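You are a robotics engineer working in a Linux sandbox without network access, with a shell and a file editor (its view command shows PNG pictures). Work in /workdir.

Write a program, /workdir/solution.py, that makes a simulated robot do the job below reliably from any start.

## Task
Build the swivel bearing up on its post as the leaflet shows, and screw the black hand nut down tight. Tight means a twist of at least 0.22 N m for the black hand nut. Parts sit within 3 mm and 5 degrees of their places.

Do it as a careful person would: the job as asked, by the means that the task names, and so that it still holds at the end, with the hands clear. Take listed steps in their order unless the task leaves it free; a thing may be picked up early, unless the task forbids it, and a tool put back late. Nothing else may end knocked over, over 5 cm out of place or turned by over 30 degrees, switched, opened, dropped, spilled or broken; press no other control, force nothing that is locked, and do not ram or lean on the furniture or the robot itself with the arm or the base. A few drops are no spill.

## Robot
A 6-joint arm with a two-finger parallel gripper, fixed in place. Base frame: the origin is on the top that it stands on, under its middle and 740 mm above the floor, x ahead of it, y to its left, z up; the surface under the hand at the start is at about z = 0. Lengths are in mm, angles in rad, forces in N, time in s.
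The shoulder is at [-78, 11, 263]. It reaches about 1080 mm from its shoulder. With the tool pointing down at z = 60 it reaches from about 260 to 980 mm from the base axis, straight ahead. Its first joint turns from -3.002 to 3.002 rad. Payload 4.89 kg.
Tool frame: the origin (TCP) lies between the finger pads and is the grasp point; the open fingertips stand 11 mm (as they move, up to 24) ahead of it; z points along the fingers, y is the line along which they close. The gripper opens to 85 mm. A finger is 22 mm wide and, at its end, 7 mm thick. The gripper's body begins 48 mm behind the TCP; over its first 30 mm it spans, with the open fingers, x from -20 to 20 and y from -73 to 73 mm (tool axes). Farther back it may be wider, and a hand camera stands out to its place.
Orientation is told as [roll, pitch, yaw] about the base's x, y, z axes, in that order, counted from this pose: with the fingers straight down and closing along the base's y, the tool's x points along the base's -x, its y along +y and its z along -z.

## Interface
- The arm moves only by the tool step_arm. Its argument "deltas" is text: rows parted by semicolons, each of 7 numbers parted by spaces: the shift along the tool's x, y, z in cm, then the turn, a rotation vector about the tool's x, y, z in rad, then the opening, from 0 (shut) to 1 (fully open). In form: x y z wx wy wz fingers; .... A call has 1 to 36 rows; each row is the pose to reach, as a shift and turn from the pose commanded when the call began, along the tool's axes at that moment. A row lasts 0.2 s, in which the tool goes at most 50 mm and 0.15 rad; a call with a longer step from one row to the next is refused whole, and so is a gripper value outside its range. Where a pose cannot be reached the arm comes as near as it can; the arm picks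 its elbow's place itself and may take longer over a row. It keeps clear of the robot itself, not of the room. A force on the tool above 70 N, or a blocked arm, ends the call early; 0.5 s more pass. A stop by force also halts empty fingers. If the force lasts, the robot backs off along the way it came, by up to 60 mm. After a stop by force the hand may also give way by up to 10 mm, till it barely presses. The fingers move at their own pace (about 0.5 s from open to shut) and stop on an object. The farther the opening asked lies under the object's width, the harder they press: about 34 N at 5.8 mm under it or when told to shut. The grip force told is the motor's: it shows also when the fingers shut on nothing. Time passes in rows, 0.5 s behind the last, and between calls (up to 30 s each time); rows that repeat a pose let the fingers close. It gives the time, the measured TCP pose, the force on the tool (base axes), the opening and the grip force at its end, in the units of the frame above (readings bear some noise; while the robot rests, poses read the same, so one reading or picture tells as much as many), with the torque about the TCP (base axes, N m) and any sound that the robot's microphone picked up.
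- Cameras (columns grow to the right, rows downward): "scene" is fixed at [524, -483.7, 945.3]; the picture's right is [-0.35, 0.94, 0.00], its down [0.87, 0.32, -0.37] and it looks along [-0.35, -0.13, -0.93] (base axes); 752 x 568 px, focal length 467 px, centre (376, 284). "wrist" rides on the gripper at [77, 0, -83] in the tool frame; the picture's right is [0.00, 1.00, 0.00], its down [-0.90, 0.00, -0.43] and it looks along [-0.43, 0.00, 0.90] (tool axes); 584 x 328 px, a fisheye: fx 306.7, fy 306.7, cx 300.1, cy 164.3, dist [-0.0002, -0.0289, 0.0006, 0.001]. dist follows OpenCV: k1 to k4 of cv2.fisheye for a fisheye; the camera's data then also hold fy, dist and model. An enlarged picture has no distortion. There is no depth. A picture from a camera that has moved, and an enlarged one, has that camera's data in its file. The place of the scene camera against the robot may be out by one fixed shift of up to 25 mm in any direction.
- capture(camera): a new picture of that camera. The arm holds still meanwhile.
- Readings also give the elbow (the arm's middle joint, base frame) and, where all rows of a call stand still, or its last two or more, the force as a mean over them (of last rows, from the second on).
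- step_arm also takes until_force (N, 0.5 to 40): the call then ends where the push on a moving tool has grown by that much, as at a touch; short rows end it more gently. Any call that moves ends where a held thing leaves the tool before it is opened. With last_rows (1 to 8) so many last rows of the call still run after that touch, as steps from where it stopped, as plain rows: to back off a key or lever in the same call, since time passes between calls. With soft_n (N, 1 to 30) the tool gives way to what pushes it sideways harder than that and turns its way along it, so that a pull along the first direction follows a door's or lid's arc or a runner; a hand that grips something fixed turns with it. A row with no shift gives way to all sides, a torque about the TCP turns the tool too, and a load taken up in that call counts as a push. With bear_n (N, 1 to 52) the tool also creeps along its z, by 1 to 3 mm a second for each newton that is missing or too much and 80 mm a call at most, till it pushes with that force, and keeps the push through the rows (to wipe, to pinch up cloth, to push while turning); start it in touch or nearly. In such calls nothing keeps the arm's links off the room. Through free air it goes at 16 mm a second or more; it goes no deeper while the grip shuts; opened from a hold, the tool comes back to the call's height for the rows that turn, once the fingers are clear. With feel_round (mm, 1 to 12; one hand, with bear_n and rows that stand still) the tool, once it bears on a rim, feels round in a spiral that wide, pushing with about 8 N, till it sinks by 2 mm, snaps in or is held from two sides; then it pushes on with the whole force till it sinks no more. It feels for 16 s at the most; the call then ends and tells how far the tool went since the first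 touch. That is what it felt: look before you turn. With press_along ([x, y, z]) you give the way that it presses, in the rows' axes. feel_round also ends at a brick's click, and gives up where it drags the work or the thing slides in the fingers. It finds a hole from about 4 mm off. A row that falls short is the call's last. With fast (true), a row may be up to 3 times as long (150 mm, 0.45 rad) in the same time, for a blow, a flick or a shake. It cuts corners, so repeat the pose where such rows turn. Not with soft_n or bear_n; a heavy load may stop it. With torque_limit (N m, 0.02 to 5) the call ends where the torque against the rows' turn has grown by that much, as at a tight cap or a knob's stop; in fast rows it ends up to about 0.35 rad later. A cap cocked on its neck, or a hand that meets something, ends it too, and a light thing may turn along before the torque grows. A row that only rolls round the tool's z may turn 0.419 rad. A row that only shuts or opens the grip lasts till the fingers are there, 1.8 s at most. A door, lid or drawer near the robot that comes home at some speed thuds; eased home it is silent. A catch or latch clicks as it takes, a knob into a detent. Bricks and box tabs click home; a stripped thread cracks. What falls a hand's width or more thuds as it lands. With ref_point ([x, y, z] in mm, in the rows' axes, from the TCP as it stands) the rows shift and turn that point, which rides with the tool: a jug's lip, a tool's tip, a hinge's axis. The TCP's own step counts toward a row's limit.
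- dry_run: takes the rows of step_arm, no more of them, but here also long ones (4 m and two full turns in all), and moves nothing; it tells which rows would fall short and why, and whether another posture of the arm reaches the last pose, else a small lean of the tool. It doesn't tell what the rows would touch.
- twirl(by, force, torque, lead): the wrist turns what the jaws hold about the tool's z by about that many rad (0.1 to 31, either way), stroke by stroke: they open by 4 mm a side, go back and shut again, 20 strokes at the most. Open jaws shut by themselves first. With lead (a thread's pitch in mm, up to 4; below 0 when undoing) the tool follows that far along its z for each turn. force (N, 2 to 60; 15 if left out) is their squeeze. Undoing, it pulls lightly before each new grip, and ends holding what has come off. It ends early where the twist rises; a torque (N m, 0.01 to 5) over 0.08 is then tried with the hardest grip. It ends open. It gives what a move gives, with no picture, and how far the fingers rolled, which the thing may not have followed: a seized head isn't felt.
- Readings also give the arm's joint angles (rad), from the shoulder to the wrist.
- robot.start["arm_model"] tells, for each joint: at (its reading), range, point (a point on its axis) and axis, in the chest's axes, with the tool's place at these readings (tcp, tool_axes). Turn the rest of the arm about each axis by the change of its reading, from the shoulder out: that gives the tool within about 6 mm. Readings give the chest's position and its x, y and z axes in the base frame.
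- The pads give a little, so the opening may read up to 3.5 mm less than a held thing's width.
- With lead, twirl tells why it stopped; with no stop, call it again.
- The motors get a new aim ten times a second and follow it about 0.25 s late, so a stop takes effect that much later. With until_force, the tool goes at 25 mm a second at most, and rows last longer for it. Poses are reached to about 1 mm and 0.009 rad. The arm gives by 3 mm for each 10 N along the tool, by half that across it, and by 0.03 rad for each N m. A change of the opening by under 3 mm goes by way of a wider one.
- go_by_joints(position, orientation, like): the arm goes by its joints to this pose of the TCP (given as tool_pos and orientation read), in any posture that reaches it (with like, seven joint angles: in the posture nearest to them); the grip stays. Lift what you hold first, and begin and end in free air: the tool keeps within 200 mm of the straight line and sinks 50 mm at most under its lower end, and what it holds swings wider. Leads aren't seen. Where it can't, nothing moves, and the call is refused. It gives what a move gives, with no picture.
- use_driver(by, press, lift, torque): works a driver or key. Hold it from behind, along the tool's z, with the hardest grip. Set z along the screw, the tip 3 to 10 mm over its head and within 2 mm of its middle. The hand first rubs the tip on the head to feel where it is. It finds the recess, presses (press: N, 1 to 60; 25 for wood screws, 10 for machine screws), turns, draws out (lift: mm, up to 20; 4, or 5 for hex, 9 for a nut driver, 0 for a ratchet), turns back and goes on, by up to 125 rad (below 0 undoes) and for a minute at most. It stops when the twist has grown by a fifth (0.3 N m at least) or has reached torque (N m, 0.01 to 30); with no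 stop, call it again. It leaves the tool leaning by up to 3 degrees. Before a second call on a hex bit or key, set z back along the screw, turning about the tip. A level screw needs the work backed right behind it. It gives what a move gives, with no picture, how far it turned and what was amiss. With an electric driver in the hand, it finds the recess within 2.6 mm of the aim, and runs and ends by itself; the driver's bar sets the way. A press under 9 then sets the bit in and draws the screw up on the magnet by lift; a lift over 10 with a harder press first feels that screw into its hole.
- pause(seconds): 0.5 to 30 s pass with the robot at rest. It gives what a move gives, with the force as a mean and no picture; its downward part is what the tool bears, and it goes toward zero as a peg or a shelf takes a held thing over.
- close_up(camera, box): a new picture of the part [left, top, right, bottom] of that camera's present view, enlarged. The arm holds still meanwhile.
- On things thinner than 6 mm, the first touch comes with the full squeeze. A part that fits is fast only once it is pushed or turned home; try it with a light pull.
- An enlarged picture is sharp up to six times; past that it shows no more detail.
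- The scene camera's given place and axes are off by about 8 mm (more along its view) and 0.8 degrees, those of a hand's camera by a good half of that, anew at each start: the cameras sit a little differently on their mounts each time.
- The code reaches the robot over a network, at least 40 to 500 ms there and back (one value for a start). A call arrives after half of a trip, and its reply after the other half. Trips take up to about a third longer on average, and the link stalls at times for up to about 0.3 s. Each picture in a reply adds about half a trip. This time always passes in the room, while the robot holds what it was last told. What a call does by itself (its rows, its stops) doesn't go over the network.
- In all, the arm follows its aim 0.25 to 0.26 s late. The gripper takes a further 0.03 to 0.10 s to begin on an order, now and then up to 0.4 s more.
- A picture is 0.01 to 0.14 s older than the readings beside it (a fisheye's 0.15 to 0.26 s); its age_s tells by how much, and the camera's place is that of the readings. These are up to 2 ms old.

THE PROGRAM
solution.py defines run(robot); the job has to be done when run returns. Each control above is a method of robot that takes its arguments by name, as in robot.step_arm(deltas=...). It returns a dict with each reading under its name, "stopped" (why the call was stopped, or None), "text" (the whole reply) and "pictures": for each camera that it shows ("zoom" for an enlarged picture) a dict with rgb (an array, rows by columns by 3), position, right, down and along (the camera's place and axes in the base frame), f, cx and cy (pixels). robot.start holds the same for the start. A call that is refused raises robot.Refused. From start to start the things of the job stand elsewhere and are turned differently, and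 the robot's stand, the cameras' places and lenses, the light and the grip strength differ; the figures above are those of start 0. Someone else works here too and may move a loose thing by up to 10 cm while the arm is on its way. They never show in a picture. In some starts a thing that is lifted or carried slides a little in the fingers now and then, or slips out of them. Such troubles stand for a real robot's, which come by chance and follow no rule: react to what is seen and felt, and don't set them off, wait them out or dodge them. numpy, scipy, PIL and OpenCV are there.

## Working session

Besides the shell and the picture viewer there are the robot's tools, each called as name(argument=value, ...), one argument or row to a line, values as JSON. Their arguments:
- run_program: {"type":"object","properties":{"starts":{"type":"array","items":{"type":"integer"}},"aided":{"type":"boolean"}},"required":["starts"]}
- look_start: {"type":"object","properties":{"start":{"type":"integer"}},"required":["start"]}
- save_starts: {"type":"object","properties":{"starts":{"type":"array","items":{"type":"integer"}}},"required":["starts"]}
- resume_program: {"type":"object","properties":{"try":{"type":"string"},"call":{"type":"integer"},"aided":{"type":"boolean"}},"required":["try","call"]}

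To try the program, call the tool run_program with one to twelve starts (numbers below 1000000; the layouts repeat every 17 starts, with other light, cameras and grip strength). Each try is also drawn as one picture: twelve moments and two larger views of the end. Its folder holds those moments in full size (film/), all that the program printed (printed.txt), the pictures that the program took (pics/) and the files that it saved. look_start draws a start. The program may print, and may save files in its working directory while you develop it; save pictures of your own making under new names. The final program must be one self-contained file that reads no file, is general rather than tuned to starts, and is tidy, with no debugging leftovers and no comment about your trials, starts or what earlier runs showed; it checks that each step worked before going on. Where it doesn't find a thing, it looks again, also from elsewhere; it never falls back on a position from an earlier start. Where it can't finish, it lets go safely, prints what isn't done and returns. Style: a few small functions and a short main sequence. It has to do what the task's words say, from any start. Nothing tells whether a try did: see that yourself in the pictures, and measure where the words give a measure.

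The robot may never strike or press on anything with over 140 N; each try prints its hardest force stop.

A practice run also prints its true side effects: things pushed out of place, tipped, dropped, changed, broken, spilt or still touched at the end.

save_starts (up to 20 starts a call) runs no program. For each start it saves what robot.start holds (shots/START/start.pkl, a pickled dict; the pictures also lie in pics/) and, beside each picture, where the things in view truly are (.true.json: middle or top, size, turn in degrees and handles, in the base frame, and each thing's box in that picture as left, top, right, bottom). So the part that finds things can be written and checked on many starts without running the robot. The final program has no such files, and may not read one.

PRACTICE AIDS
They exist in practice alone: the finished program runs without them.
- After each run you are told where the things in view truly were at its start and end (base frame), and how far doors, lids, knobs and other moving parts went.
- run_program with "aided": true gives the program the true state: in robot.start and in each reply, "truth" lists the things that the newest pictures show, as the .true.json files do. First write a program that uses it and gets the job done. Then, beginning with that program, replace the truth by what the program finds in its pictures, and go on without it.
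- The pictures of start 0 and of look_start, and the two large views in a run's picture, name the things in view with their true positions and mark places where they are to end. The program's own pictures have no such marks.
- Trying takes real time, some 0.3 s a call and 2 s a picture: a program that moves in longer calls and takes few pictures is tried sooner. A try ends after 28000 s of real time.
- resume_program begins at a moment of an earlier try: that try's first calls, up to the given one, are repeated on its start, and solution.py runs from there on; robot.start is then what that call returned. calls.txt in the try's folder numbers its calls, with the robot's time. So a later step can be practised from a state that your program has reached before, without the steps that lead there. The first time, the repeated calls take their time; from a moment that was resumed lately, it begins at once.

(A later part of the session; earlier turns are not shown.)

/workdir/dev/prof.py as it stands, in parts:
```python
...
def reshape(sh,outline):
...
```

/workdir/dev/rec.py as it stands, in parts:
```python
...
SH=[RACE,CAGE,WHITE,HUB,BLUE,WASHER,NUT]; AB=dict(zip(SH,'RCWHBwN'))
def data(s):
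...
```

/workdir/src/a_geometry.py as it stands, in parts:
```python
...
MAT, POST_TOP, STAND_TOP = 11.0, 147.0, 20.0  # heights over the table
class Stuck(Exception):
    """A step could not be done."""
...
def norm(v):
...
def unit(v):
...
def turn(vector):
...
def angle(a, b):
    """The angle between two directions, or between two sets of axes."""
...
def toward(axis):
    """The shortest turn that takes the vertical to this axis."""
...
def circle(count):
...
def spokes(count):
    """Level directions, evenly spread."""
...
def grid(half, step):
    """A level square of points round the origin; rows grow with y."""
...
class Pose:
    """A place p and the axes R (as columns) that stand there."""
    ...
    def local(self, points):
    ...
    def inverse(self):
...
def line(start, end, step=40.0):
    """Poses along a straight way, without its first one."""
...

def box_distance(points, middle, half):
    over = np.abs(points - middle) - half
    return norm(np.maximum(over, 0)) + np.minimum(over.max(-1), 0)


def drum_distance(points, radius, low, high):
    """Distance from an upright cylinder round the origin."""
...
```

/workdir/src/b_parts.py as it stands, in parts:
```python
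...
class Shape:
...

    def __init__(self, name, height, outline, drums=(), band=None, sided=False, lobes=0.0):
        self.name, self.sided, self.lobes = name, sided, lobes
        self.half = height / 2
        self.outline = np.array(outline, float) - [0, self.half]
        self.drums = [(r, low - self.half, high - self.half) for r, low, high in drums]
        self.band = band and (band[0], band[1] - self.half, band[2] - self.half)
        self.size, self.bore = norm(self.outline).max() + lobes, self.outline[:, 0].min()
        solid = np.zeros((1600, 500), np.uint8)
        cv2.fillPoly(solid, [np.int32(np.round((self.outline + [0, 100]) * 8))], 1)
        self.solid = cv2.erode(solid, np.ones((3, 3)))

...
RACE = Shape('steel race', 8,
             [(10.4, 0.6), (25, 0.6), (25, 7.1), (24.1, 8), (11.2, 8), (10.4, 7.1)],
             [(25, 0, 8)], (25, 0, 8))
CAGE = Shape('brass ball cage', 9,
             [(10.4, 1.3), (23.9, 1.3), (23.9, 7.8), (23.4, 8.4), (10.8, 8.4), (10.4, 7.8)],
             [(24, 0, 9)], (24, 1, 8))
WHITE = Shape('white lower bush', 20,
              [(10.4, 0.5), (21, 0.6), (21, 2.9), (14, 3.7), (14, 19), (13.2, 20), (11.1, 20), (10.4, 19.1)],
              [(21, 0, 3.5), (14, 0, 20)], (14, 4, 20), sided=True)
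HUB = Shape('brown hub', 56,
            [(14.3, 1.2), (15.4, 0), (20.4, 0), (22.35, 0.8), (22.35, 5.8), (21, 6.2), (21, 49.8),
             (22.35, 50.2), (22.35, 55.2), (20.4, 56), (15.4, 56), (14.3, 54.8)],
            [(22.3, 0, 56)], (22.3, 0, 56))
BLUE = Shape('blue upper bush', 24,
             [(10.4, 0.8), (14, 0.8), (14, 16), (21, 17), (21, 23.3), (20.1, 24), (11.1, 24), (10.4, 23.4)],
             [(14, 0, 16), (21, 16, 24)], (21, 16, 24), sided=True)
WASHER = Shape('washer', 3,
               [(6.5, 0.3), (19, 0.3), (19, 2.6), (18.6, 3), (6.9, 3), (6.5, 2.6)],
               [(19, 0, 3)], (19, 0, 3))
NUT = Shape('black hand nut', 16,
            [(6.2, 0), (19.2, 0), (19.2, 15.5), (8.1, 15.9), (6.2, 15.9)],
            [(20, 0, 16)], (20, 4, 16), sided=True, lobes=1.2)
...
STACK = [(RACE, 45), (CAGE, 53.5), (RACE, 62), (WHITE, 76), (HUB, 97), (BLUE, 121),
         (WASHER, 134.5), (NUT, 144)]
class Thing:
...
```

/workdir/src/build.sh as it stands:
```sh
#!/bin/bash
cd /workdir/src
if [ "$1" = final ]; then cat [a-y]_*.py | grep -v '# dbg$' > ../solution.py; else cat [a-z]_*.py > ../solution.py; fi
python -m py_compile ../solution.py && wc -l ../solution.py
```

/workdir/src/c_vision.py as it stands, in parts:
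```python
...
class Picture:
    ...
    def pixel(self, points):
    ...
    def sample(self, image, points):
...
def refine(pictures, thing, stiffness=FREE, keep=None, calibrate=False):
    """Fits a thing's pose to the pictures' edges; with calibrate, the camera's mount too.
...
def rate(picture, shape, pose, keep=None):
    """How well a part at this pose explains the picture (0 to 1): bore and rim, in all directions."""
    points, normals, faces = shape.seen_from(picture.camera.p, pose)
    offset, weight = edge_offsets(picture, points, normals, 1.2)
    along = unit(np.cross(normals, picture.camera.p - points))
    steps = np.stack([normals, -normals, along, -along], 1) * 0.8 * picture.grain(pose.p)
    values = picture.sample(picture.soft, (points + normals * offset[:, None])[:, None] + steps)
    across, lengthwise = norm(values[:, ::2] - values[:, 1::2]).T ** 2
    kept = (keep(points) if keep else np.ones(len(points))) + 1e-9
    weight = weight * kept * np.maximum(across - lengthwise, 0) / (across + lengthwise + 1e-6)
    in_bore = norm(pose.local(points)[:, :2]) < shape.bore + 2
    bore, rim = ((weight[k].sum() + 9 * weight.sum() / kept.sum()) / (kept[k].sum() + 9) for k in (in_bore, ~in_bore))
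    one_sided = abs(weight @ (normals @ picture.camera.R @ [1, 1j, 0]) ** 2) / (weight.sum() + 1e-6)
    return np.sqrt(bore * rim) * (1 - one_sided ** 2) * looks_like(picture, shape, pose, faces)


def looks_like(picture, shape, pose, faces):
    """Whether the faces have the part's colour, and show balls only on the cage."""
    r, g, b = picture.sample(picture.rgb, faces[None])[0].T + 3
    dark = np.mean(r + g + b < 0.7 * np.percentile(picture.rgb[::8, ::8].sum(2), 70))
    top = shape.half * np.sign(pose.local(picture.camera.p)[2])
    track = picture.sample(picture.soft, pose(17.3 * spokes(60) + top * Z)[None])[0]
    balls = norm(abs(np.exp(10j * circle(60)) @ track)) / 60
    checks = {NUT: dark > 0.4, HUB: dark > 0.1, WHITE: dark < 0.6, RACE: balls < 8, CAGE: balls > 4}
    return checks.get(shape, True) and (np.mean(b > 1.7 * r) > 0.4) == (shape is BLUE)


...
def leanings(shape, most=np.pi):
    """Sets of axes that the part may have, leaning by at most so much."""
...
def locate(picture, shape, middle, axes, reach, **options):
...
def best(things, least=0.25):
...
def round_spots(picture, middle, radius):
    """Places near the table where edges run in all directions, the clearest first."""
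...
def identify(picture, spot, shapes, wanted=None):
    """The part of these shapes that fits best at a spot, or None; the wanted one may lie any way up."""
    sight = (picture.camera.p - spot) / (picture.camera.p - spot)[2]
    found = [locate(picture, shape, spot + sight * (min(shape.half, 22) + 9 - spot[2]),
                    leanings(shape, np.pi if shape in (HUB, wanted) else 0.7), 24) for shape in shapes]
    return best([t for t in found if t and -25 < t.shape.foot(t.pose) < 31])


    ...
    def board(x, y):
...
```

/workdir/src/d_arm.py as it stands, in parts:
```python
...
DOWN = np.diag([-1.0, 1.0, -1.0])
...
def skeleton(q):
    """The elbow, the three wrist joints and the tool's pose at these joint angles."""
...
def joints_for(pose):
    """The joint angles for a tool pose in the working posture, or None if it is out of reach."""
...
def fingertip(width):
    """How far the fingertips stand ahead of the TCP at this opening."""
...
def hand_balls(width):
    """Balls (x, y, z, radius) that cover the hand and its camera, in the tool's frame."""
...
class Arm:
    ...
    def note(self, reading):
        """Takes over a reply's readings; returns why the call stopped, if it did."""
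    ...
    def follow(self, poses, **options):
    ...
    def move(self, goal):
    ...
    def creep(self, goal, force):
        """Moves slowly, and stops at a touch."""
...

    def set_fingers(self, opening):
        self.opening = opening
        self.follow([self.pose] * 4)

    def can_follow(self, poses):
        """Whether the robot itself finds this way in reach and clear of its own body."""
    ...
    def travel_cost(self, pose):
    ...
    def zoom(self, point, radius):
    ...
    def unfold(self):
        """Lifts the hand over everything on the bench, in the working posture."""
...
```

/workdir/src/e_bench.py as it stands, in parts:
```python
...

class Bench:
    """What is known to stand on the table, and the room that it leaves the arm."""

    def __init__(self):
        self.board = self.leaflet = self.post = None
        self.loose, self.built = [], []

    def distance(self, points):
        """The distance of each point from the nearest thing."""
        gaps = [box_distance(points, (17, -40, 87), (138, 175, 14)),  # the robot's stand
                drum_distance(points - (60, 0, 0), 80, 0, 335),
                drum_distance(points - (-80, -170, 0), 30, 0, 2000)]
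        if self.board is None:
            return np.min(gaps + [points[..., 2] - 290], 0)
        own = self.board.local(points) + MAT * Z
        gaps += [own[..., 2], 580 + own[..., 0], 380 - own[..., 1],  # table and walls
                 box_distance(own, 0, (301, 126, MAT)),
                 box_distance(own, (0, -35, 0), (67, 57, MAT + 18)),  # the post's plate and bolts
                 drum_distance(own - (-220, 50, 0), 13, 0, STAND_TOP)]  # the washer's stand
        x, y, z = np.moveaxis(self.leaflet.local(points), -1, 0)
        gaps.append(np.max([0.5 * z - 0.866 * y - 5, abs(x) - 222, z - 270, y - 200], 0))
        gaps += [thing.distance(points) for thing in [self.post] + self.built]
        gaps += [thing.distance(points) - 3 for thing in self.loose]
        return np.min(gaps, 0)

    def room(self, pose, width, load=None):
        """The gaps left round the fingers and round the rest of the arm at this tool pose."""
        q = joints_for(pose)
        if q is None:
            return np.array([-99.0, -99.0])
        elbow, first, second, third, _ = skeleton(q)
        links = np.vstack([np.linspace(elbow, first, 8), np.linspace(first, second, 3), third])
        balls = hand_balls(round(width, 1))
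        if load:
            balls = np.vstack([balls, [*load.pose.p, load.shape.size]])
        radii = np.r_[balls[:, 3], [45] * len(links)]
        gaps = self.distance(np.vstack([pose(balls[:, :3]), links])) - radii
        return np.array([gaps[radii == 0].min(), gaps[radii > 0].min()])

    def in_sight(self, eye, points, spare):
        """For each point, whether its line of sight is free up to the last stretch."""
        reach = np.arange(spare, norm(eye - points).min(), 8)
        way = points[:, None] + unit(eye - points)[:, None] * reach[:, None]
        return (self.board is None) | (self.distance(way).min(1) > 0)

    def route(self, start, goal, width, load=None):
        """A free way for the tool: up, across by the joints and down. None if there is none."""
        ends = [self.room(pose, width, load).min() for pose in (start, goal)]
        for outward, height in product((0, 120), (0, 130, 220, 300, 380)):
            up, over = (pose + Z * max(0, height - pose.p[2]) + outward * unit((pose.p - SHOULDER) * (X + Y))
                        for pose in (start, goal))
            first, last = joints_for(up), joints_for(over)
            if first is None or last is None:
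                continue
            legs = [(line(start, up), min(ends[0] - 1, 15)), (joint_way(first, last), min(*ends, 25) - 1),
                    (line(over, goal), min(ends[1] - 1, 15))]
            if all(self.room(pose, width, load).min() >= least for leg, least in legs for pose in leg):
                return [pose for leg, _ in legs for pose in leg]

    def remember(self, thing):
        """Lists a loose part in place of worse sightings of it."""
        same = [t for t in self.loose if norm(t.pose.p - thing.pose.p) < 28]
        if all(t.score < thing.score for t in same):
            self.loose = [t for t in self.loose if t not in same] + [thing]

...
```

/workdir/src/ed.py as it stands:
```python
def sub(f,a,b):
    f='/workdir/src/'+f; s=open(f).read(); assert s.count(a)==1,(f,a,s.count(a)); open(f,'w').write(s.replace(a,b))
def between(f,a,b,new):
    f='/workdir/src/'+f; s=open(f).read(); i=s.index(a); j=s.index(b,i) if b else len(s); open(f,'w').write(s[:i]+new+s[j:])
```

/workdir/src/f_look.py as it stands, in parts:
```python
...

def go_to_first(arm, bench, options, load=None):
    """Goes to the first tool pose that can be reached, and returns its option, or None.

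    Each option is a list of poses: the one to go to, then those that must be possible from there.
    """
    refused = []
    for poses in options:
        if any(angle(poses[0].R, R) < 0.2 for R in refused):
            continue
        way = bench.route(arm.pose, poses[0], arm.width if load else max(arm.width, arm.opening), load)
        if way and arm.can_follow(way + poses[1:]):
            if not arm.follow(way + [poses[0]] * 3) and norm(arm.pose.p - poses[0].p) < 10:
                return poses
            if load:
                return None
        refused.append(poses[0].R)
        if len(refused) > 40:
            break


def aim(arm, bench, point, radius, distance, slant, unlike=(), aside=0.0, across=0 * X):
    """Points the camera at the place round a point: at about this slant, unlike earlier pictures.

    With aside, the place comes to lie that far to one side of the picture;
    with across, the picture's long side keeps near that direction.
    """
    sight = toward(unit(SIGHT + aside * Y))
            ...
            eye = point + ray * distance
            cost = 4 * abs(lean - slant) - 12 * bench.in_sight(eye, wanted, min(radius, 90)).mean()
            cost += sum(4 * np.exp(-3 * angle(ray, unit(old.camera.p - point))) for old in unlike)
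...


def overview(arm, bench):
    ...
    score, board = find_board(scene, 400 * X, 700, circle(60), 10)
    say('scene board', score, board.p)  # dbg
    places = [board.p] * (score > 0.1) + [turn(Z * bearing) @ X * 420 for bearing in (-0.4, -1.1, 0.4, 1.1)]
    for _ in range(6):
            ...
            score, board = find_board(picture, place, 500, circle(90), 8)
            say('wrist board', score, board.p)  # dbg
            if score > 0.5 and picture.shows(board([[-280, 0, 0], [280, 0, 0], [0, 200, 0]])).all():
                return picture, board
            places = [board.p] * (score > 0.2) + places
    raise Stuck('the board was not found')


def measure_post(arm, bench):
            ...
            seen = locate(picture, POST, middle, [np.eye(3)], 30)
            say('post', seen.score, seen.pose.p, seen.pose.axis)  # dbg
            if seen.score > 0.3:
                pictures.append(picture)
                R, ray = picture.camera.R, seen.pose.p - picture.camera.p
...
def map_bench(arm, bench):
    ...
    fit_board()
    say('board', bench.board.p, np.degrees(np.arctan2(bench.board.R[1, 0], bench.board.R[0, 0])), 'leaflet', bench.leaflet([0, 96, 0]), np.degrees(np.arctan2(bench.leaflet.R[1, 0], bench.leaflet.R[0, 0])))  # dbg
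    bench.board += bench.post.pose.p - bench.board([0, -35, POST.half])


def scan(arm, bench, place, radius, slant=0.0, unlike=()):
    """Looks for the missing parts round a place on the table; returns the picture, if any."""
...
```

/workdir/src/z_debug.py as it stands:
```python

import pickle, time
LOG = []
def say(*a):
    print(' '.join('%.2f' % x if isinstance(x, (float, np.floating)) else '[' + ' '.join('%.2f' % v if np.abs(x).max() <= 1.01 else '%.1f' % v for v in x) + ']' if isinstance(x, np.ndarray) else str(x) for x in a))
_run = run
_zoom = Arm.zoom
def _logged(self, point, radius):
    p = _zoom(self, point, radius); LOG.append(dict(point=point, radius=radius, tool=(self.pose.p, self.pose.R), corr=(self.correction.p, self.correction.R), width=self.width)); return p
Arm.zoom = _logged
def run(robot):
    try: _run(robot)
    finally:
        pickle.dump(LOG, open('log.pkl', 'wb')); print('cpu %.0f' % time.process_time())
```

```bash
cd /workdir/src; python3 - <<'EOF'
from ed import *
sub('c_vision.py','''    one_sided = abs(weight @ (normals @ picture.camera.R @ [1, 1j, 0]) ** 2) / (weight.sum() + 1e-6)
    return np.sqrt(bore * rim) * (1 - one_sided ** 2) * looks_like(picture, shape, pose, faces)
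''','''    share = weight / (weight.sum() + 1e-6)
    parallel = abs(share @ (normals @ picture.camera.R @ [1, 1j, 0]) ** 2)
    one_sided = norm((share - kept / kept.sum()) @ unit(picture.pixel(points) - picture.pixel(pose.p)))
    return np.sqrt(bore * rim) * (1 - parallel ** 2 - 2 * one_sided ** 2) * looks_like(picture, shape, pose, faces)
''')
sub('c_vision.py','''    dark = np.mean(r + g + b < 0.7 * np.percentile(picture.rgb[::8, ::8].sum(2), 70))
''','''    around = picture.sample(picture.rgb, (pose.p + 1.5 * shape.size * spokes(24))[None])[0] + 3
    dark = np.mean(r + g + b < 0.75 * np.percentile(around.sum(1), 70))
''')
sub('c_vision.py','NUT: dark > 0.4, HUB: dark > 0.1, WHITE: dark < 0.6,','NUT: dark > 0.45, HUB: dark > 0.45, WHITE: dark < 0.7,')
sub('b_parts.py','[(19, 0, 3)], (19, 0, 3))','[(19, 0, 3)], (19, -3, 3))')
sub('b_parts.py','''        self.band = band and (band[0], band[1] - self.half, band[2] - self.half)
''','''        self.width, self.band = 2 * band[0], np.outer(np.linspace(*band[1:], 25) - self.half, Z)
''')
sub('b_parts.py','drums=(), band=None','drums, band=(0, 0, 0)')
between('e_bench.py','class Bench','    def route','''class Bench:
    """What is known to stand on the table, and the room that it leaves the arm."""

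    def __init__(self):
        self.board = self.leaflet = self.post = None
        self.loose, self.built, self.views = [], [], []

    def on_post(self, height):
        return self.post.pose.p * (X + Y) + height * Z

    def from_leaflet(self, points):
        x, y, z = np.moveaxis(self.leaflet.local(points), -1, 0)
        return np.max([0.5 * z - 0.866 * y - 5, abs(x) - 222, z - 270, y - 200], 0)

    def distance(self, points):
        """The distance of each point from the nearest thing."""
        gaps = [box_distance(points, (17, -40, 87), (138, 175, 14)),  # the robot's stand
                drum_distance(points - (60, 0, 0), 80, 0, 335),
                drum_distance(points - (-80, -170, 0), 30, 0, 2000)]
        if self.board is None:
            return np.min(gaps + [points[..., 2] - 290], 0)
        own = self.board.local(points) + MAT * Z
        gaps += [own[..., 2], 580 + own[..., 0], 380 - own[..., 1],  # table and walls
                 box_distance(own, 0, (301, 126, MAT)),
                 box_distance(own, (0, -35, 0), (67, 57, MAT + 18)),  # the post's plate and bolts
                 drum_distance(own - (-220, 50, 0), 13, 0, STAND_TOP),  # the washer's stand
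                 self.from_leaflet(points)]
        gaps += [thing.distance(points) for thing in [self.post] + self.built]
        gaps += [thing.distance(points) - 3 for thing in self.loose]
        return np.min(gaps, 0)

    def room(self, pose, width, load=None, shifts=0 * X):
        """The gaps left round the fingers and round the rest of the arm at this tool pose, for each shift."""
        q = joints_for(pose)
        if q is None:
            return np.full((2, *shifts.shape[:-1]), -99.0)
        elbow, first, second, third, _ = skeleton(q)
        links = np.vstack([np.linspace(elbow, first, 8), np.linspace(first, second, 3), third])
        balls = hand_balls(round(width, 1))
        if load:
            balls = np.vstack([balls, [*load.pose.p, load.shape.size]])
        radii = np.r_[balls[:, 3], [45] * len(links)]
        gaps = self.distance(np.vstack([pose(balls[:, :3]), links]) + shifts[..., None, :]) - radii
        return np.array([gaps[..., radii == 0].min(-1), gaps[..., radii > 0].min(-1)])

    def in_sight(self, eye, points, spare):
        """For each point, whether its line of sight is free up to the last stretch."""
        reach = np.arange(spare, norm(eye - points).min(initial=900), 8)
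        way = points[:, None] + unit(eye - points)[:, None] * reach[:, None]
        return (self.board is None) | (self.distance(way).min(1) > 0)

''')
between('e_bench.py','    def remember',None,'''    def relist(self, things):
        """Keeps the best sightings: one for a place, and no more of a shape than there are."""
        self.loose = []
        for thing in sorted(things, key=lambda t: -t.score):
            count = sum(t.shape is thing.shape for t in self.built + self.loose)
            apart = all(norm(t.pose.p - thing.pose.p) > 26 for t in self.loose)
            if apart and thing.score > 0.2 and count < sum(shape is thing.shape for shape, _ in STACK):
                self.loose.append(thing)


''')
sub('f_look.py',"            if seen.score > 0.3:\n","            if seen:\n")
sub('f_look.py',"            say('post', seen.score, seen.pose.p, seen.pose.axis)  # dbg\n","            if not seen or seen.score < 0.35: say('post', seen and seen.score)  # dbg\n")
sub('f_look.py',"wanted, min(radius, 90))","wanted, np.clip(radius, 45, 90))")
sub('f_look.py',"    say('scene board', score, board.p)  # dbg\n","")
sub('f_look.py',"            say('wrist board', score, board.p)  # dbg\n","            if score < 0.6: say('wrist board', score, board.p)  # dbg\n")
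between('f_look.py',"    say('board', bench.board.p","    bench.board +=","")
between('f_look.py','def scan(',None,'''def scan(arm, bench, place, wanted=None, close=False):
    """Lists the parts round a place anew, each time from elsewhere; returns the picture and the wanted part."""
    place, radius = place * (X + Y) + 15 * Z, 115 if close else 190
    unlike = [picture for at, picture in bench.views if norm(at - place) < 30][-3:]
    if not aim(arm, bench, place, 30 if close else radius, 2.6 * radius, 0.5, unlike):
        return None, None
    picture = arm.zoom(place, radius)
    bench.views.append((place, picture))
    eye, earlier, bench.loose = picture.camera.p, bench.loose, []
    spots = round_spots(picture, place, radius)
    shapes = dict.fromkeys(shape for shape, _ in STACK[len(bench.built):])
    seen = [identify(picture, spot, shapes, wanted) for spot in spots[bench.in_sight(eye, spots, 20)]]
    seen = [t for t in seen if t and bench.from_leaflet(on_level(eye, t.pose.p, 13)) > 0
            and norm((t.pose.p - bench.post.pose.p)[:2]) > 30]
    for thing in earlier:
        if any(norm(t.pose.p - thing.pose.p) < 26 for t in seen):
            thing.score *= 0.8
        elif norm(thing.pose.p - place) < 0.8 * radius and bench.in_sight(eye, thing.pose.p[None], 10)[0]:
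            thing.score *= 0.4
    bench.relist(earlier + seen)
    return picture, best([t for t in seen if t.shape is wanted and norm(t.pose.p - place) < 150], 0.3)


def find(arm, bench, shape, near):
    """A loose part of this shape, and the close picture that shows it."""
    places = [near] + sorted(bench.board(TILES + FAR_TILES), key=lambda place: norm(place - near)) * 2
    while places:
        listed = best([t for t in bench.loose if t.shape is shape], 0)
        if not listed:
            scan(arm, bench, places.pop(0), shape)
            continue
        picture, thing = scan(arm, bench, listed.pose.p, shape, close=True)
        if thing:
            bench.loose = [t for t in bench.loose if norm(t.pose.p - thing.pose.p) > 26]
            return thing, picture
        say('  not there', shape.name, listed.pose.p, listed.score)  # dbg
        bench.loose = [t for t in bench.loose if t is not listed]
        places = [listed.pose.p] * (listed.score > 0.16) + places[:-1]
    raise Stuck(f'the {shape.name} was not found')


def look_at_post(arm, bench, shape, height):
    """The part as it sits on the post, at its height or above; None if no view shows it there."""
    def unhidden(points):
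        return bench.in_sight(pictures[-1].camera.p, points, 2)
    pictures, found = [], []
    for slant in (0.75, 0.5, 0.75):
        middle = bench.on_post((height + POST_TOP) / 2)
        if aim(arm, bench, middle, 45, 240, slant, pictures):
            pictures.append(arm.zoom(middle, 85))
            seen = [locate(pictures[-1], shape, bench.on_post(z), leanings(shape, 0.25), 10, keep=unhidden)
                    for z in np.arange(height, POST_TOP + shape.half + 12, 14)]
            seen = best([t for t in seen if t and norm((t.pose.p - middle)[:2]) < 9 and t.pose.p[2] > height - 4])
            found.append(seen)
            say('  on post', *([seen.score, seen.pose.p - bench.on_post(height), np.degrees(angle(seen.pose.axis, Z))] if seen else [None]))  # dbg
            if seen and seated(seen, height):
                return seen
    return best(found)


def seated(thing, height):
    return abs(thing.pose.p[2] - height) < 2.5 and norm(thing.pose.axis[:2]) < 0.09


''')
sub('f_look.py','def go_to_first','''TILES = [(250, -160, 0), (0, -170, 0), (-280, -160, 0), (-280, 70, 0), (0, 60, 0), (270, 60, 0)]
FAR_TILES = [(x, y, 0) for x in (-450, 450) for y in (-270, 0, 250)] + [(-150, -300, 0), (150, -300, 0)]


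def go_to_first''')
sub('a_geometry.py','def box_distance','''def on_level(eye, point, height):
    """Where the line of sight through a point has this height."""
    return point + (eye - point) * (height - point[2]) / (eye - point)[2]


def box_distance''')
between('c_vision.py','    sight = (picture.camera.p - spot)','                    leanings(shape, np.pi','''    found = [locate(picture, shape, on_level(picture.camera.p, spot, min(shape.half, 22) + 9),
''')
sub('d_arm.py','''    def set_fingers(self, opening):''','''    def holds(self, shape):
        return self.opening == 0 and -5 < self.width - shape.width < 3

    def set_fingers(self, opening):''')
open('g_handle.py','w').write('''# ---------------------------------------------------------------- handling

STEEPEST = 1.3  # the most that the hand may lean while it holds a part upright


@lru_cache(maxsize=None)
def grips(shape, pitch):
    """Places for the TCP in the part's frame when the hand leans so against it, and how poor each hold is."""
    R, tip = turn(Y * pitch) @ DOWN, fingertip(shape.width)
    length = np.ptp(shape.band[:, 2])
    balls, places, costs = hand_balls(shape.width + 3), [], []
    for side, depth in product((0, -4, 4, -7, 7), np.arange(-21, 16, 1.0 if length < 10 else 3.0)):
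        tool = Pose(shape.band.mean(0) - R @ [side, 0, tip - depth], R)
        x, _, z = tool.local(shape.band).T
        hold = np.mean((abs(x) < 9.5) & (z < tip) & (z > tip - 34)) * length / min(length, 24)
        free = (Thing(shape, Pose()).distance(tool(balls[:, :3])) - balls[:, 3]).min() > 0.9
        if free and hold > 0.35:
            places.append(tool.p)
            costs.append(4 * max(1 - hold, 0) + 0.06 * abs(side) + 0.02 * abs(depth))
    return np.reshape(places, (-1, 3)), np.array(costs)


def stances(arm, thing):
    """Ways for the hand to stand to a part, the simplest first: (cost, the part's pose, pitch)."""
    shape, found = thing.shape, []
    axis = thing.pose.axis if norm(thing.pose.axis[:2]) > 0.06 else Z * np.sign(thing.pose.axis[2])
    for sign, roll, pitch in product((1,) if shape.sided else (1, -1), circle(24), circle(32) - np.pi):
        part = Pose(thing.pose.p, toward(sign * axis) @ turn(Z * roll))
        tool = part @ Pose(R=turn(Y * pitch) @ DOWN)
        tilt = angle(tool.axis, -Z)
        if tilt < 1.2:
            later = abs(pitch) if abs(pitch) < STEEPEST else abs(abs(pitch) - np.pi / 2)
            detours = 2 * (abs(pitch) > STEEPEST) + (shape is NUT and abs(pitch) > 0.1)
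            edge_on = max(0, 0.6 - abs(unit(tool(arm.mount.p) - part.p) @ part.axis))
            found.append((4 * detours + later + 0.6 * tilt + 1.5 * (later ** 2 + tilt ** 2) + 2.5 * edge_on
                          + 0.3 * arm.travel_cost(tool), part, pitch))
    return sorted((stance for stance in found if np.isfinite(stance[0])), key=lambda stance: stance[0])


def best_grasp(bench, shape, part, pitch):
    """The best grasp in this stance that has room: (cost, [the poses before and at it], opening)."""
    places, costs = grips(shape, pitch)
    tool, shifts = part @ Pose(R=turn(Y * pitch) @ DOWN), places @ part.R.T
    if len(places) and bench.room(tool + shifts[costs.argmin()], shape.width)[1] > -15:
        shut = bench.room(tool, shape.width, shifts=shifts)
        for spare, penalty in ((28, 0), (18, 0.4), (8, 1.5)):
            fingers, bulk = np.minimum(shut, bench.room(tool, min(shape.width + spare, 85), shifts=shifts))
            total = np.where((fingers > 0.7) & (bulk > 2), costs + penalty + 0.1 * np.maximum(20 - bulk, 0), np.inf)
            grasp, opening = tool + shifts[total.argmin()], shape.width + min(spare, 18)
            ways = np.array([lift * Z - back * tool.axis for lift in (0, 12) for back in range(0, 80, 10)])
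            if np.isfinite(total.min()) and bench.room(grasp, opening, shifts=ways).min() > 0.5:
                yield total.min(), [grasp + -70 * tool.axis, grasp], opening


def grasps(arm, bench, thing):
    """Ways to take a part, the best first; the fingers' opening is set for each."""
    queue = []
    for least, part, pitch in stances(arm, thing) + [(np.inf, None, None)]:
        while queue and queue[0][0] < least + 0.7:
            _, poses, arm.opening = queue.pop(0)
            yield poses
        if part:
            queue += [(least + cost, *rest) for cost, *rest in best_grasp(bench, thing.shape, part, pitch)]
            queue.sort(key=lambda option: option[0])


def close_in(arm, bench, thing, picture):
    """Stands before a part and measures it again; returns it and the pose to grip it, or None."""
    shape = thing.shape
    for _ in range(3):
        if not go_to_first(arm, bench, grasps(arm, bench, thing)):
            say('  no grasp')  # dbg
            break
        near = arm.zoom(thing.pose.p, 60)
        seen = locate(near, shape, thing.pose.p, leanings(shape), 20)
        if not seen or seen.score < 0.3:
            say('  gone', seen and seen.score)  # dbg
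            break
        both = best([refine([picture, near], guess) for guess in (seen, thing)], 0)
        thing = both if both and rate(near, shape, both.pose) > 0.8 * seen.score else seen
        tell(arm, '  near', thing, seen)  # dbg
        for before, grasp in grasps(arm, bench, thing):
            if norm(before.p - arm.pose.p) > 25 or angle(before.R, arm.pose.R) > 0.3:
                break
            if arm.can_follow(line(arm.pose, before) + [grasp]):
                arm.move(before)
                return thing, grasp
        picture = near
    return thing, None


def pick(arm, bench, thing, picture):
    """Grips a part and lifts it; returns it in the tool's frame, or None."""
    thing, grasp = close_in(arm, bench, thing, picture)
    if grasp:
        shape = thing.shape
        if arm.creep(grasp, 6):
            arm.move(arm.pose + -3 * grasp.axis)
        if norm(arm.pose.p - grasp.p) < 7:
            opening = arm.opening
            arm.set_fingers(0)
            say('  grip', arm.width, arm.pose.p - grasp.p, 'tilt', angle(grasp.axis, -Z), 'pitch', angle(grasp.axis, -thing.pose.axis), arm.force)  # dbg
            if arm.holds(shape):
                load = Thing(shape, arm.pose.inverse() @ thing.pose)
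                arm.follow(line(arm.pose, arm.pose + 12 * Z, 6) + line(arm.pose + 12 * Z, grasp + 12 * Z + -60 * grasp.axis, 20))
                return load
            arm.set_fingers(opening)
        arm.move(grasp + -70 * grasp.axis)
    bench.relist(bench.loose + [thing])


def look_in_hand(arm, load):
    """The held part as it lies in the fingers now."""
    def off_pads(points):
        x, y, _ = arm.pose.local(points).T
        return (abs(y) < arm.width / 2 - 2) | (x > 14)
    guess = arm.pose @ load.pose
    picture = arm.zoom(guess.p, 50)
    seen = locate(picture, load.shape, guess.p, guess.R @ leanings(load.shape, 0.7), 15, keep=off_pads)
    if seen: tell(arm, '  hand', seen, Thing(load.shape, guess))  # dbg
    else: say('  hand: not seen')  # dbg
    return Thing(load.shape, arm.pose.inverse() @ seen.pose) if seen else load


def holding(arm, load, place, lean=0.0):
    """Tool poses that hold the part at a place, upright or leaning so much, the nearest first."""
    axis = load.pose.axis * (1 if load.shape.sided or load.pose.axis[2] < 0 else -1)
    axes = [turn(Z * yaw) @ toward(axis).T @ turn(Y * lean) for yaw in circle(24)]
    return sorted((Pose(place - R @ load.pose.p, R) for R in axes if -R[2, 2] > np.cos(STEEPEST)), key=arm.travel_cost)


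def free_depth(bench, tool, width, most):
    """How far the hand can go down from this pose, and open there."""
    depths = np.linspace(0, most, int(most) + 2)
    free = np.min([bench.room(tool, w, shifts=-np.outer(depths, Z)) for w in (width, width + 12)], (0, 1)) > 1
    return depths[max(np.cumprod(free).sum() - 1, 0)]


def let_go(arm, load, away):
    arm.set_fingers(load.shape.width + 12)
    arm.move(arm.pose + away)


def set_down(arm, bench, load):
    """Puts the held part on a free place, upright or else on its side, to be taken anew."""
    shape = load.shape
    places = bench.board([(x, y, z) for x in range(-240, 241, 40) for y, z in ((-70, 0), (0, 0), (70, 0), (-190, -MAT))])
    free = [p for p in places if bench.distance(p + 30 * Z + grid(50, 10)).min() > 17]
    free.sort(key=lambda p: norm(p - arm.pose.p) + 3 * max(0, 480 - norm(p)))
    options = ([tool, tool + -depth * Z] for lean in (0, np.pi / 2, -np.pi / 2) for place in free[:8]
               for depth in [70 - (shape.drums[0][0] if lean else shape.half)]
               for tool in holding(arm, load, place + 70 * Z, lean)
               if free_depth(bench, tool, shape.width, depth) > depth - 5)
    poses = go_to_first(arm, bench, options, load)
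    say('  set down', poses and poses[1].p)  # dbg
    if poses and arm.holds(shape):
        arm.creep(poses[1] + -15 * Z, 4)
        bench.relist(bench.loose + [Thing(shape, arm.pose @ load.pose, 0.5)])
        let_go(arm, load, 5 * Z - 70 * arm.pose.axis)


''')
open('h_main.py','w').write('''# ----------------------------------------------------------------- the job

def centre_over_post(arm, bench, load):
    """Holds the part upright over the post; returns it as it lies in the fingers, or None."""
    for _ in range(3):
        above = bench.on_post(POST_TOP + 20 + load.shape.half)
        depth = 36 if load.shape in (WASHER, NUT) else 60
        options = ([tool, tool + -depth * Z] for tool in holding(arm, load, above)
                   if free_depth(bench, tool, load.shape.width, depth) > depth - 11)
        if not (arm.holds(load.shape) and go_to_first(arm, bench, options, load) and arm.holds(load.shape)):
            return None
        load = look_in_hand(arm, load)
        axis = arm.pose.R @ load.pose.axis
        if norm(axis[:2]) < 0.2:
            R = toward(axis * np.sign(axis[2])).T @ arm.pose.R
            for height in (0, -12):
                arm.move(Pose(above + height * Z - R @ load.pose.p, R))
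            return load


def slide_on(arm, bench, load, height):
    """Lowers the part over the post as far as the hand has room, giving way to side forces."""
    start, rest = arm.pose, arm.force
    middle = start(load.pose.p)
    goal = start + (bench.on_post(middle[2]) - middle)
    goal += -free_depth(bench, goal, load.shape.width, middle[2] - height) * Z
    for _ in range(4):
        if not arm.creep(goal, 10) or arm.pose.p[2] < goal.p[2] + 2 or not arm.holds(load.shape):
            break
        say('  blocked', arm.pose.p - goal.p, arm.force - rest)  # dbg
        goal += 0.15 * (arm.force - rest) * (X + Y)
        arm.move(goal + (arm.pose.p[2] - goal.p[2] + 4) * Z)
    say('  slid', arm.pose(load.pose.p) - bench.on_post(height), arm.force - rest)  # dbg
    threaded = arm.pose(load.pose.p)[2] < max(height + 8, 122 + load.shape.half)
    if threaded:
        let_go(arm, load, (start.p[2] - arm.pose.p[2] + 15) * Z)
    else:
        arm.move(start + 12 * Z)
    return threaded


def screw_on(arm, bench, load, height):
    """Sets the nut on the thread and turns it until it is tight."""
    start = arm.pose
    arm.creep(start + (bench.on_post(height + 5) - start(load.pose.p)), 4)
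    say('  nut touch', arm.pose(load.pose.p) - bench.on_post(height), arm.force)  # dbg
    for _ in range(6):
        stopped = arm.note(arm.robot.twirl(by=20, torque=0.35, lead=1.75))
        say('  twirl', arm.pose.p - bench.on_post(height), arm.force)  # dbg
        if stopped:
            break
    arm.opening = NUT.width + 12
    let_go(arm, load, 60 * Z)
    return True


def fit(arm, bench, load, height):
    """Puts the held part on the post; returns whether it was left there."""
    for _ in range(4):
        held = centre_over_post(arm, bench, load)
        load = held or load
        if not held or load.shape is NUT and (norm(load.pose.p[:2]) > 2 or angle(load.pose.axis, -Z) > 0.07):
            break
        if (screw_on if load.shape is NUT else slide_on)(arm, bench, load, height):
            return True
    if arm.holds(load.shape):
        set_down(arm, bench, load)
    return False


def add_part(arm, bench, shape, height):
    """Fetches a part and builds it in, again and again until it is seen in its place."""
    near = bench.post.pose.p
    for _ in range(8):
        thing, picture = find(arm, bench, shape, near)
        tell(arm, shape.name, thing)  # dbg
        load, near = pick(arm, bench, thing, picture), thing.pose.p
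        if load and fit(arm, bench, load, height):
            seen = look_at_post(arm, bench, shape, height)
            if seen and seated(seen, height):
                bench.built.append(Thing(shape, Pose(bench.on_post(height))))
                return
        if load:
            near = arm.pose.p
    raise Stuck(f'the {shape.name} could not be put in its place')


def run(robot):
    arm, bench = Arm(robot), Bench()
    try:
        arm.unfold()
        map_bench(arm, bench)
        for place in bench.board(TILES):
            scan(arm, bench, place)
        for shape, height in STACK:
            add_part(arm, bench, shape, height)
        print('The bearing is built and the nut is tight.')
    except Stuck as trouble:
        print(f'Stopped: {trouble}. Not done:', ', '.join(shape.name for shape, _ in STACK[len(bench.built):]))
''')
open('z_debug.py','w').write('''

import pickle, time
LOG = []; TRUE = {}; OUT = []
def fmt(a):
    return ' '.join('%.2f' % x if isinstance(x, (float, np.floating)) else '[' + ' '.join('%.2f' % v if np.abs(x).max() <= 1.01 else '%.1f' % v for v in x) + ']' if isinstance(x, np.ndarray) else str(x) for x in a)
def say(*a):
    OUT.append('%d %s' % (len(LOG), fmt(a)))
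    open('notes.txt', 'w').write('\\n'.join(OUT) + '\\n')
def tell(arm, label, thing, other=None):
    word = {RACE: 'race', CAGE: 'cage', WHITE: 'white', HUB: 'hub', BLUE: 'blue', WASHER: 'washer', NUT: 'nut'}[thing.shape]
    true = sorted((t for t in TRUE.get('now') or [] if word in t['name']), key=lambda t: norm(thing.pose.p - t['centre']))
    say(label, thing.score, thing.pose.p, 'lean %.0f' % np.degrees(angle(thing.pose.axis, Z)),
        *(['err', thing.pose.p - true[0]['centre'], 'true lean', true[0]['tilt']] if true else []),
        *(['vs', other.score, other.pose.p - thing.pose.p, '%.1f' % np.degrees(angle(thing.pose.axis, other.pose.axis))] if other else []))
class Spy:
    def __init__(self, robot): self.robot = robot; self.start = robot.start; self.Refused = robot.Refused; self.calls = 0
    def __getattr__(self, name):
        def call(**k):
            r = getattr(self.robot, name)(**k); self.calls += 1
            if r.get('truth'): TRUE['now'] = r['truth']['things'] if isinstance(r['truth'], dict) else r['truth']
            if 't' in r: TRUE['t'] = r['t']
            if name == 'twirl': say('   ', r['text'][-330:].replace('\\n', ' | '))
            for l in r['text'].split('\\n'):
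                if 'sound' in l or 'heard' in l: say('  SOUND', l)
            return r
        return call
_run = run
_zoom = Arm.zoom
def _logged(self, point, radius):
    p = _zoom(self, point, radius); LOG.append(dict(point=point, radius=radius, tool=(self.pose.p, self.pose.R), corr=(self.correction.p, self.correction.R), width=self.width, truth=TRUE.get('now'), call=self.robot.calls)); return p
Arm.zoom = _logged
_map = map_bench
def map_bench(arm, bench):
    _map(arm, bench)
    pickle.dump(dict(board=(bench.board.p, bench.board.R), leaflet=(bench.leaflet.p, bench.leaflet.R), post=bench.post.pose.p), open('bench.pkl', 'wb'))
def run(robot):
    spy = Spy(robot)
    try: _run(spy)
    finally:
        pickle.dump(LOG, open('log.pkl', 'wb')); print('cpu %.0f' % time.process_time(), 'calls', spy.calls, 'pics', len(LOG), 't', TRUE.get('t'))
''')
EOF
rm g_main.py; ./build.sh; cd ../dev; cat > t.py <<'EOF'
from rec import *
import pickle
class R: pass
for s in [1,5,6,0,4]:
    B,P,T=data(s); r=R(); r.start=pickle.load(open(f'../shots/{s}/start.pkl','rb')); r.start.setdefault('stopped',None)
    arm=Arm(r); arm.joints=joints_for(Pose(B.post.pose.p+250*Z,DOWN))
    out=pickle.load(open('seen.pkl','rb'))[s][0]
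    B.relist([Thing(SH[o[1]],Pose(o[2],o[3]),o[4]) for o in out]); L=B.loose
    for t in L:
        c=min((c for sh,c,tl in T if sh is t.shape),key=lambda c:norm(c-t.pose.p)); t.pose=Pose(c,t.pose.R)
    for t in L:
        B.loose=[x for x in L if x is not t]; t0=time.time()
        g=next(grasps(arm,B,t),None)
        if g: print(s,AB[t.shape],fmt(['lean',angle(t.pose.axis,Z),'tilt',angle(g[1].axis,-Z),'pitch',angle(g[1].axis,-t.pose.axis),g[1].local(t.pose.p),arm.opening-t.shape.width,B.room(g[1],t.shape.width),time.time()-t0]))
        else: print(s,AB[t.shape],'NONE',time.time()-t0)
EOF
python3 t.py
```

```text
1152 ../solution.py
1 w lean 0.03 tilt 0.00 pitch 0.03 [0.0 0.0 17.0] 18 [5.5 34.5] 0.83
1 C lean 0.04 tilt 0.00 pitch 0.04 [0.0 0.0 17.1] 18 [1.0 24.5] 0.80
1 B lean 0.36 tilt 0.36 pitch 0.00 [-0.0 -0.0 25.0] 18 [4.8 34.9] 0.34
1 H lean 0.02 tilt 0.00 pitch 0.02 [0.0 0.0 24.6] 18.00 [31.0 18.3] 0.53
1 W lean 0.01 tilt 0.00 pitch 0.01 [0.0 0.0 19.5] 18 [6.0 33.8] 0.40
1 R lean 0.01 tilt 0.00 pitch 0.01 [0.0 0.0 17.7] 18 [1.0 26.8] 0.62
1 R lean 0.34 tilt 0.16 pitch 0.20 [-0.0 0.0 16.7] 18 [0.8 31.3] 0.65
1 N lean 0.03 tilt 0.00 pitch 0.03 [0.0 0.0 15.3] 18 [1.0 35.0] 0.28
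5 w lean 0.04 tilt 0.00 pitch 0.04 [0.0 0.0 17.0] 18 [5.5 34.5] 0.65
5 C lean 0.10 tilt 0.32 pitch 0.39 [-7.0 0.0 20.1] 18 [1.0 18.7] 2.83
5 R lean 0.01 tilt 0.00 pitch 0.01 [0.0 0.0 17.7] 18 [1.0 27.0] 0.73
5 B lean 0.03 tilt 0.00 pitch 0.03 [7.0 -0.0 25.0] 18 [15.0 16.8] 0.44
5 R lean 0.02 tilt 0.00 pitch 0.02 [0.0 0.0 17.7] 18 [1.0 35.0] 0.76
5 W lean 0.01 tilt 0.79 pitch 0.79 [-5.4 -0.0 21.9] 18 [4.9 24.2] 0.80
5 N lean 0.53 tilt 0.34 pitch 0.20 [-6.6 0.0 18.2] 18 [4.1 17.1] 1.35
5 H lean 0.29 tilt 0.29 pitch 0.00 [0.0 0.0 21.6] 18.00 [24.2 47.9] 0.80
6 w lean 0.03 tilt 0.00 pitch 0.03 [0.0 0.0 17.0] 18 [5.5 34.5] 0.68
6 N lean 0.02 tilt 0.00 pitch 0.02 [0.0 0.0 15.3] 18 [1.0 35.0] 0.28
6 C lean 0.20 tilt 0.19 pitch 0.39 [-0.0 -0.0 20.1] 18 [1.1 17.0] 2.31
6 B lean 0.01 tilt 0.00 pitch 0.01 [0.0 0.0 25.0] 18 [15.0 35.8] 0.37
6 W lean 0.01 tilt 0.39 pitch 0.40 [-7.8 0.0 25.3] 18 [2.9 19.0] 0.96
6 R lean 0.01 tilt 0.00 pitch 0.01 [0.0 0.0 17.7] 18 [1.0 35.0] 0.79
6 R lean 0.36 tilt 0.21 pitch 0.20 [-0.0 -0.0 16.7] 18 [1.1 31.6] 1.33
6 H lean 1.56 tilt 0.58 pitch 0.98 [-7.0 -0.0 18.6] 18.00 [8.4 28.3] 0.89
0 C lean 0.24 tilt 0.05 pitch 0.20 [4.0 0.0 18.1] 18 [0.8 34.8] 1.48
0 w lean 0.05 tilt 0.00 pitch 0.05 [0.0 0.0 17.0] 18 [5.5 34.1] 0.65
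0 N lean 0.02 tilt 0.00 pitch 0.02 [0.0 0.0 15.3] 18 [1.0 25.7] 0.36
0 B lean 0.01 tilt 0.39 pitch 0.40 [-3.1 0.0 25.4] 18 [12.1 7.8] 1.40
0 W lean 0.01 tilt 0.59 pitch 0.58 [-5.1 -0.0 22.1] 18 [5.6 1.3] 1.27
0 R lean 0.03 tilt 0.00 pitch 0.03 [0.0 0.0 17.7] 18 [1.0 19.5] 0.88
0 R lean 0.29 tilt 0.29 pitch 0.00 [0.0 -0.0 16.7] 18 [1.2 34.0] 0.63
0 H lean 1.58 tilt 0.58 pitch 2.16 [-7.0 -0.0 18.6] 18.00 [9.2 27.7] 0.68
4 N lean 0.20 tilt 0.20 pitch 0.00 [-7.0 -0.0 18.3] 18 [1.3 34.3] 0.99
4 w lean 0.02 tilt 0.00 pitch 0.02 [0.0 0.0 17.0] 18 [4.6 34.0] 0.67
4 C lean 0.03 tilt 0.00 pitch 0.03 [0.0 0.0 17.1] 18 [1.0 20.7] 0.72
4 W lean 0.32 tilt 0.32 pitch 0.00 [-0.0 0.0 19.5] 18 [5.0 35.4] 0.51
4 B lean 0.01 tilt 0.00 pitch 0.01 [0.0 0.0 25.0] 18 [15.0 42.9] 0.47
4 R lean 0.46 tilt 0.27 pitch 0.20 [4.0 0.0 16.7] 18 [0.9 32.4] 0.80
4 R lean 0.29 tilt 0.29 pitch 0.00 [0.0 0.0 16.7] 18 [1.2 33.8] 1.53
4 H lean 1.56 tilt 0.58 pitch 0.98 [-7.0 -0.0 18.6] 18.00 [8.3 26.3] 0.96
```

```bash
cd /workdir/src; python3 - <<'EOF'
from ed import *
sub('g_handle.py',"0.06 * abs(side) + 0.02","(1.0 if shape is NUT else 0.08) * abs(side) + 0.02")
EOF
./build.sh
```

```text
1152 ../solution.py
```

run_program(
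  starts=[1,2],
  aided=true,
)

```text
start 1: the program crashed; ended at 2 s after 1 calls; force stops 0; side effects: none; picture: runs/016_start1/film.png
truly, at the start (base frame, mm): steel bearing race middle [779.0, -195.0, 12.0], turned 68.0 degrees; brass ball cage middle [362.0, -385.0, 16.0], turned -4.0 degrees; steel bearing race middle [443.0, -380.0, 15.0], turned -119.0 degrees; white lower bush middle [334.0, -316.0, 21.0], turned -115.0 degrees; brown swivel hub middle [584.0, -205.0, 39.0], turned 19.0 degrees; blue upper bush middle [620.0, -349.0, 23.0], turned -142.0 degrees; wide top washer middle [690.0, -345.0, 22.0], turned 0.0 degrees; black hand nut middle [256.0, -406.0, 19.0], turned -120.0 degrees; swivel post middle [470.0, -260.0, 79.0], turned -180.0 degrees; swivel job board middle [470.0, -295.0, 13.0], turned -180.0 degrees; swivel leaflet middle [552.0, -550.0, 133.0], turned -180.0 degrees
truly, at the end (base frame, mm): steel bearing race middle [779.0, -195.0, 12.0], turned 68.0 degrees; brass ball cage middle [362.0, -385.0, 16.0], turned -4.0 degrees; steel bearing race middle [443.0, -380.0, 15.0], turned -119.0 degrees; white lower bush middle [334.0, -316.0, 21.0], turned -115.0 degrees; brown swivel hub middle [584.0, -205.0, 39.0], turned 19.0 degrees; blue upper bush middle [620.0, -349.0, 23.0], turned -142.0 degrees; wide top washer middle [690.0, -345.0, 22.0], turned 0.0 degrees; black hand nut middle [256.0, -406.0, 19.0], turned -120.0 degrees; swivel post middle [470.0, -260.0, 79.0], turned -180.0 degrees; swivel job board middle [470.0, -295.0, 13.0], turned -180.0 degrees; swivel leaflet middle [552.0, -550.0, 133.0], turned -180.0 degrees
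cpu 1 calls 1 pics 0 t 1.7
Traceback (most recent call last):
  File "solution.py", line 1150, in run
    try: _run(spy)
         ~~~~^^^^^
  File "solution.py", line 1104, in run
    map_bench(arm, bench)
    ~~~~~~~~~^^^^^^^^^^^^
  File "solution.py", line 1146, in map_bench
    _map(arm, bench)
    ~~~~^^^^^^^^^^^^
  File "solution.py", line 774, in map_bench
    picture, board = overview(arm, bench)
                     ~~~~~~~~^^^^^^^^^^^^
  File "solution.py", line 734, in overview
    places = [board.p] * (score > 0.1) + [turn(Z * bearing) @ X * 420 for bearing in (-0.4, -1.1, 0.4, 1.1)]
             ~~~~~~~~~~^~~~~~~~~~~~~~~
TypeError: can't multiply sequence by non-int of type 'numpy.bool'

start 2: the program crashed; ended at 1 s after 1 calls; force stops 0; side effects: none; picture: runs/016_start2/film.png
truly, at the start (base frame, mm): steel bearing race middle [429.0, -237.0, 15.0], turned 57.0 degrees; brass ball cage middle [230.0, -246.0, 16.0], turned -82.0 degrees; steel bearing race middle [739.0, -273.0, 14.0], turned 12.0 degrees; white lower bush middle [312.0, -216.0, 21.0], turned 19.0 degrees; brown swivel hub middle [652.0, 12.0, 28.0], turned 72.0 degrees; blue upper bush middle [545.0, -200.0, 23.0], turned -177.0 degrees; wide top washer middle [690.0, -195.0, 22.0], turned 0.0 degrees; black hand nut middle [364.0, -6.0, 14.0], turned -140.0 degrees; swivel leaflet middle [438.0, -423.0, 133.0], turned 179.0 degrees; swivel post middle [470.0, -110.0, 79.0], turned -180.0 degrees; swivel job board middle [470.0, -145.0, 13.0], turned -180.0 degrees
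truly, at the end (base frame, mm): steel bearing race middle [429.0, -237.0, 15.0], turned 57.0 degrees; brass ball cage middle [230.0, -246.0, 16.0], turned -82.0 degrees; steel bearing race middle [739.0, -273.0, 14.0], turned 12.0 degrees; white lower bush middle [312.0, -216.0, 21.0], turned 19.0 degrees; brown swivel hub middle [652.0, 12.0, 28.0], turned 72.0 degrees; blue upper bush middle [545.0, -200.0, 23.0], turned -177.0 degrees; wide top washer middle [690.0, -195.0, 22.0], turned 0.0 degrees; black hand nut middle [364.0, -6.0, 14.0], turned -140.0 degrees; swivel leaflet middle [438.0, -423.0, 133.0], turned 179.0 degrees; swivel post middle [470.0, -110.0, 79.0], turned -180.0 degrees; swivel job board middle [470.0, -145.0, 13.0], turned -180.0 degrees
cpu 1 calls 1 pics 0 t 1.2
Traceback (most recent call last):
  File "solution.py", line 1150, in run
    try: _run(spy)
         ~~~~^^^^^
  File "solution.py", line 1104, in run
    map_bench(arm, bench)
    ~~~~~~~~~^^^^^^^^^^^^
  File "solution.py", line 1146, in map_bench
    _map(arm, bench)
    ~~~~^^^^^^^^^^^^
  File "solution.py", line 774, in map_bench
    picture, board = overview(arm, bench)
                     ~~~~~~~~^^^^^^^^^^^^
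  File "solution.py", line 734, in overview
    places = [board.p] * (score > 0.1) + [turn(Z * bearing) @ X * 420 for bearing in (-0.4, -1.1, 0.4, 1.1)]
             ~~~~~~~~~~^~~~~~~~~~~~~~~
TypeError: can't multiply sequence by non-int of type 'numpy.bool'
```

```bash
cd /workdir/src; python3 - <<'EOF'
from ed import *
sub('f_look.py',"* (score > 0.1)","* bool(score > 0.1)")
sub('f_look.py',"* (score > 0.2)","* bool(score > 0.2)")
sub('f_look.py',"* (listed.score > 0.16)","* bool(listed.score > 0.16)")
EOF
./build.sh
```

```text
1152 ../solution.py
```

run_program(
  starts=[1],
  aided=true,
)

```text
start 1: the program ran to its end; ended at 702 s after 247 calls; force stops 0; side effects: none; picture: runs/017_start1/film.png
truly, at the start (base frame, mm): steel bearing race middle [779.0, -195.0, 12.0], turned 68.0 degrees; brass ball cage middle [362.0, -385.0, 16.0], turned -4.0 degrees; steel bearing race middle [443.0, -380.0, 15.0], turned -119.0 degrees; white lower bush middle [334.0, -316.0, 21.0], turned -115.0 degrees; brown swivel hub middle [584.0, -205.0, 39.0], turned 19.0 degrees; blue upper bush middle [620.0, -349.0, 23.0], turned -142.0 degrees; wide top washer middle [690.0, -345.0, 22.0], turned 0.0 degrees; black hand nut middle [256.0, -406.0, 19.0], turned -120.0 degrees; swivel post middle [470.0, -260.0, 79.0], turned -180.0 degrees; swivel job board middle [470.0, -295.0, 13.0], turned -180.0 degrees; swivel leaflet middle [552.0, -550.0, 133.0], turned -180.0 degrees
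truly, at the end (base frame, mm): steel bearing race middle [470.0, -260.0, 62.0], turned 42.0 degrees; brass ball cage middle [470.0, -260.0, 54.0], turned 27.0 degrees; steel bearing race middle [470.0, -260.0, 45.0], turned -105.0 degrees; white lower bush middle [470.0, -260.0, 76.0], turned -97.0 degrees; brown swivel hub middle [471.0, -260.0, 98.0], turned 9.0 degrees; blue upper bush middle [620.0, -349.0, 23.0], turned -142.0 degrees; wide top washer middle [690.0, -345.0, 22.0], turned 0.0 degrees; black hand nut middle [256.0, -406.0, 19.0], turned -120.0 degrees
Stopped: the brown hub was not found. Not done: brown hub, blue upper bush, washer, black hand nut
cpu 275 calls 247 pics 62 t 701.5
```

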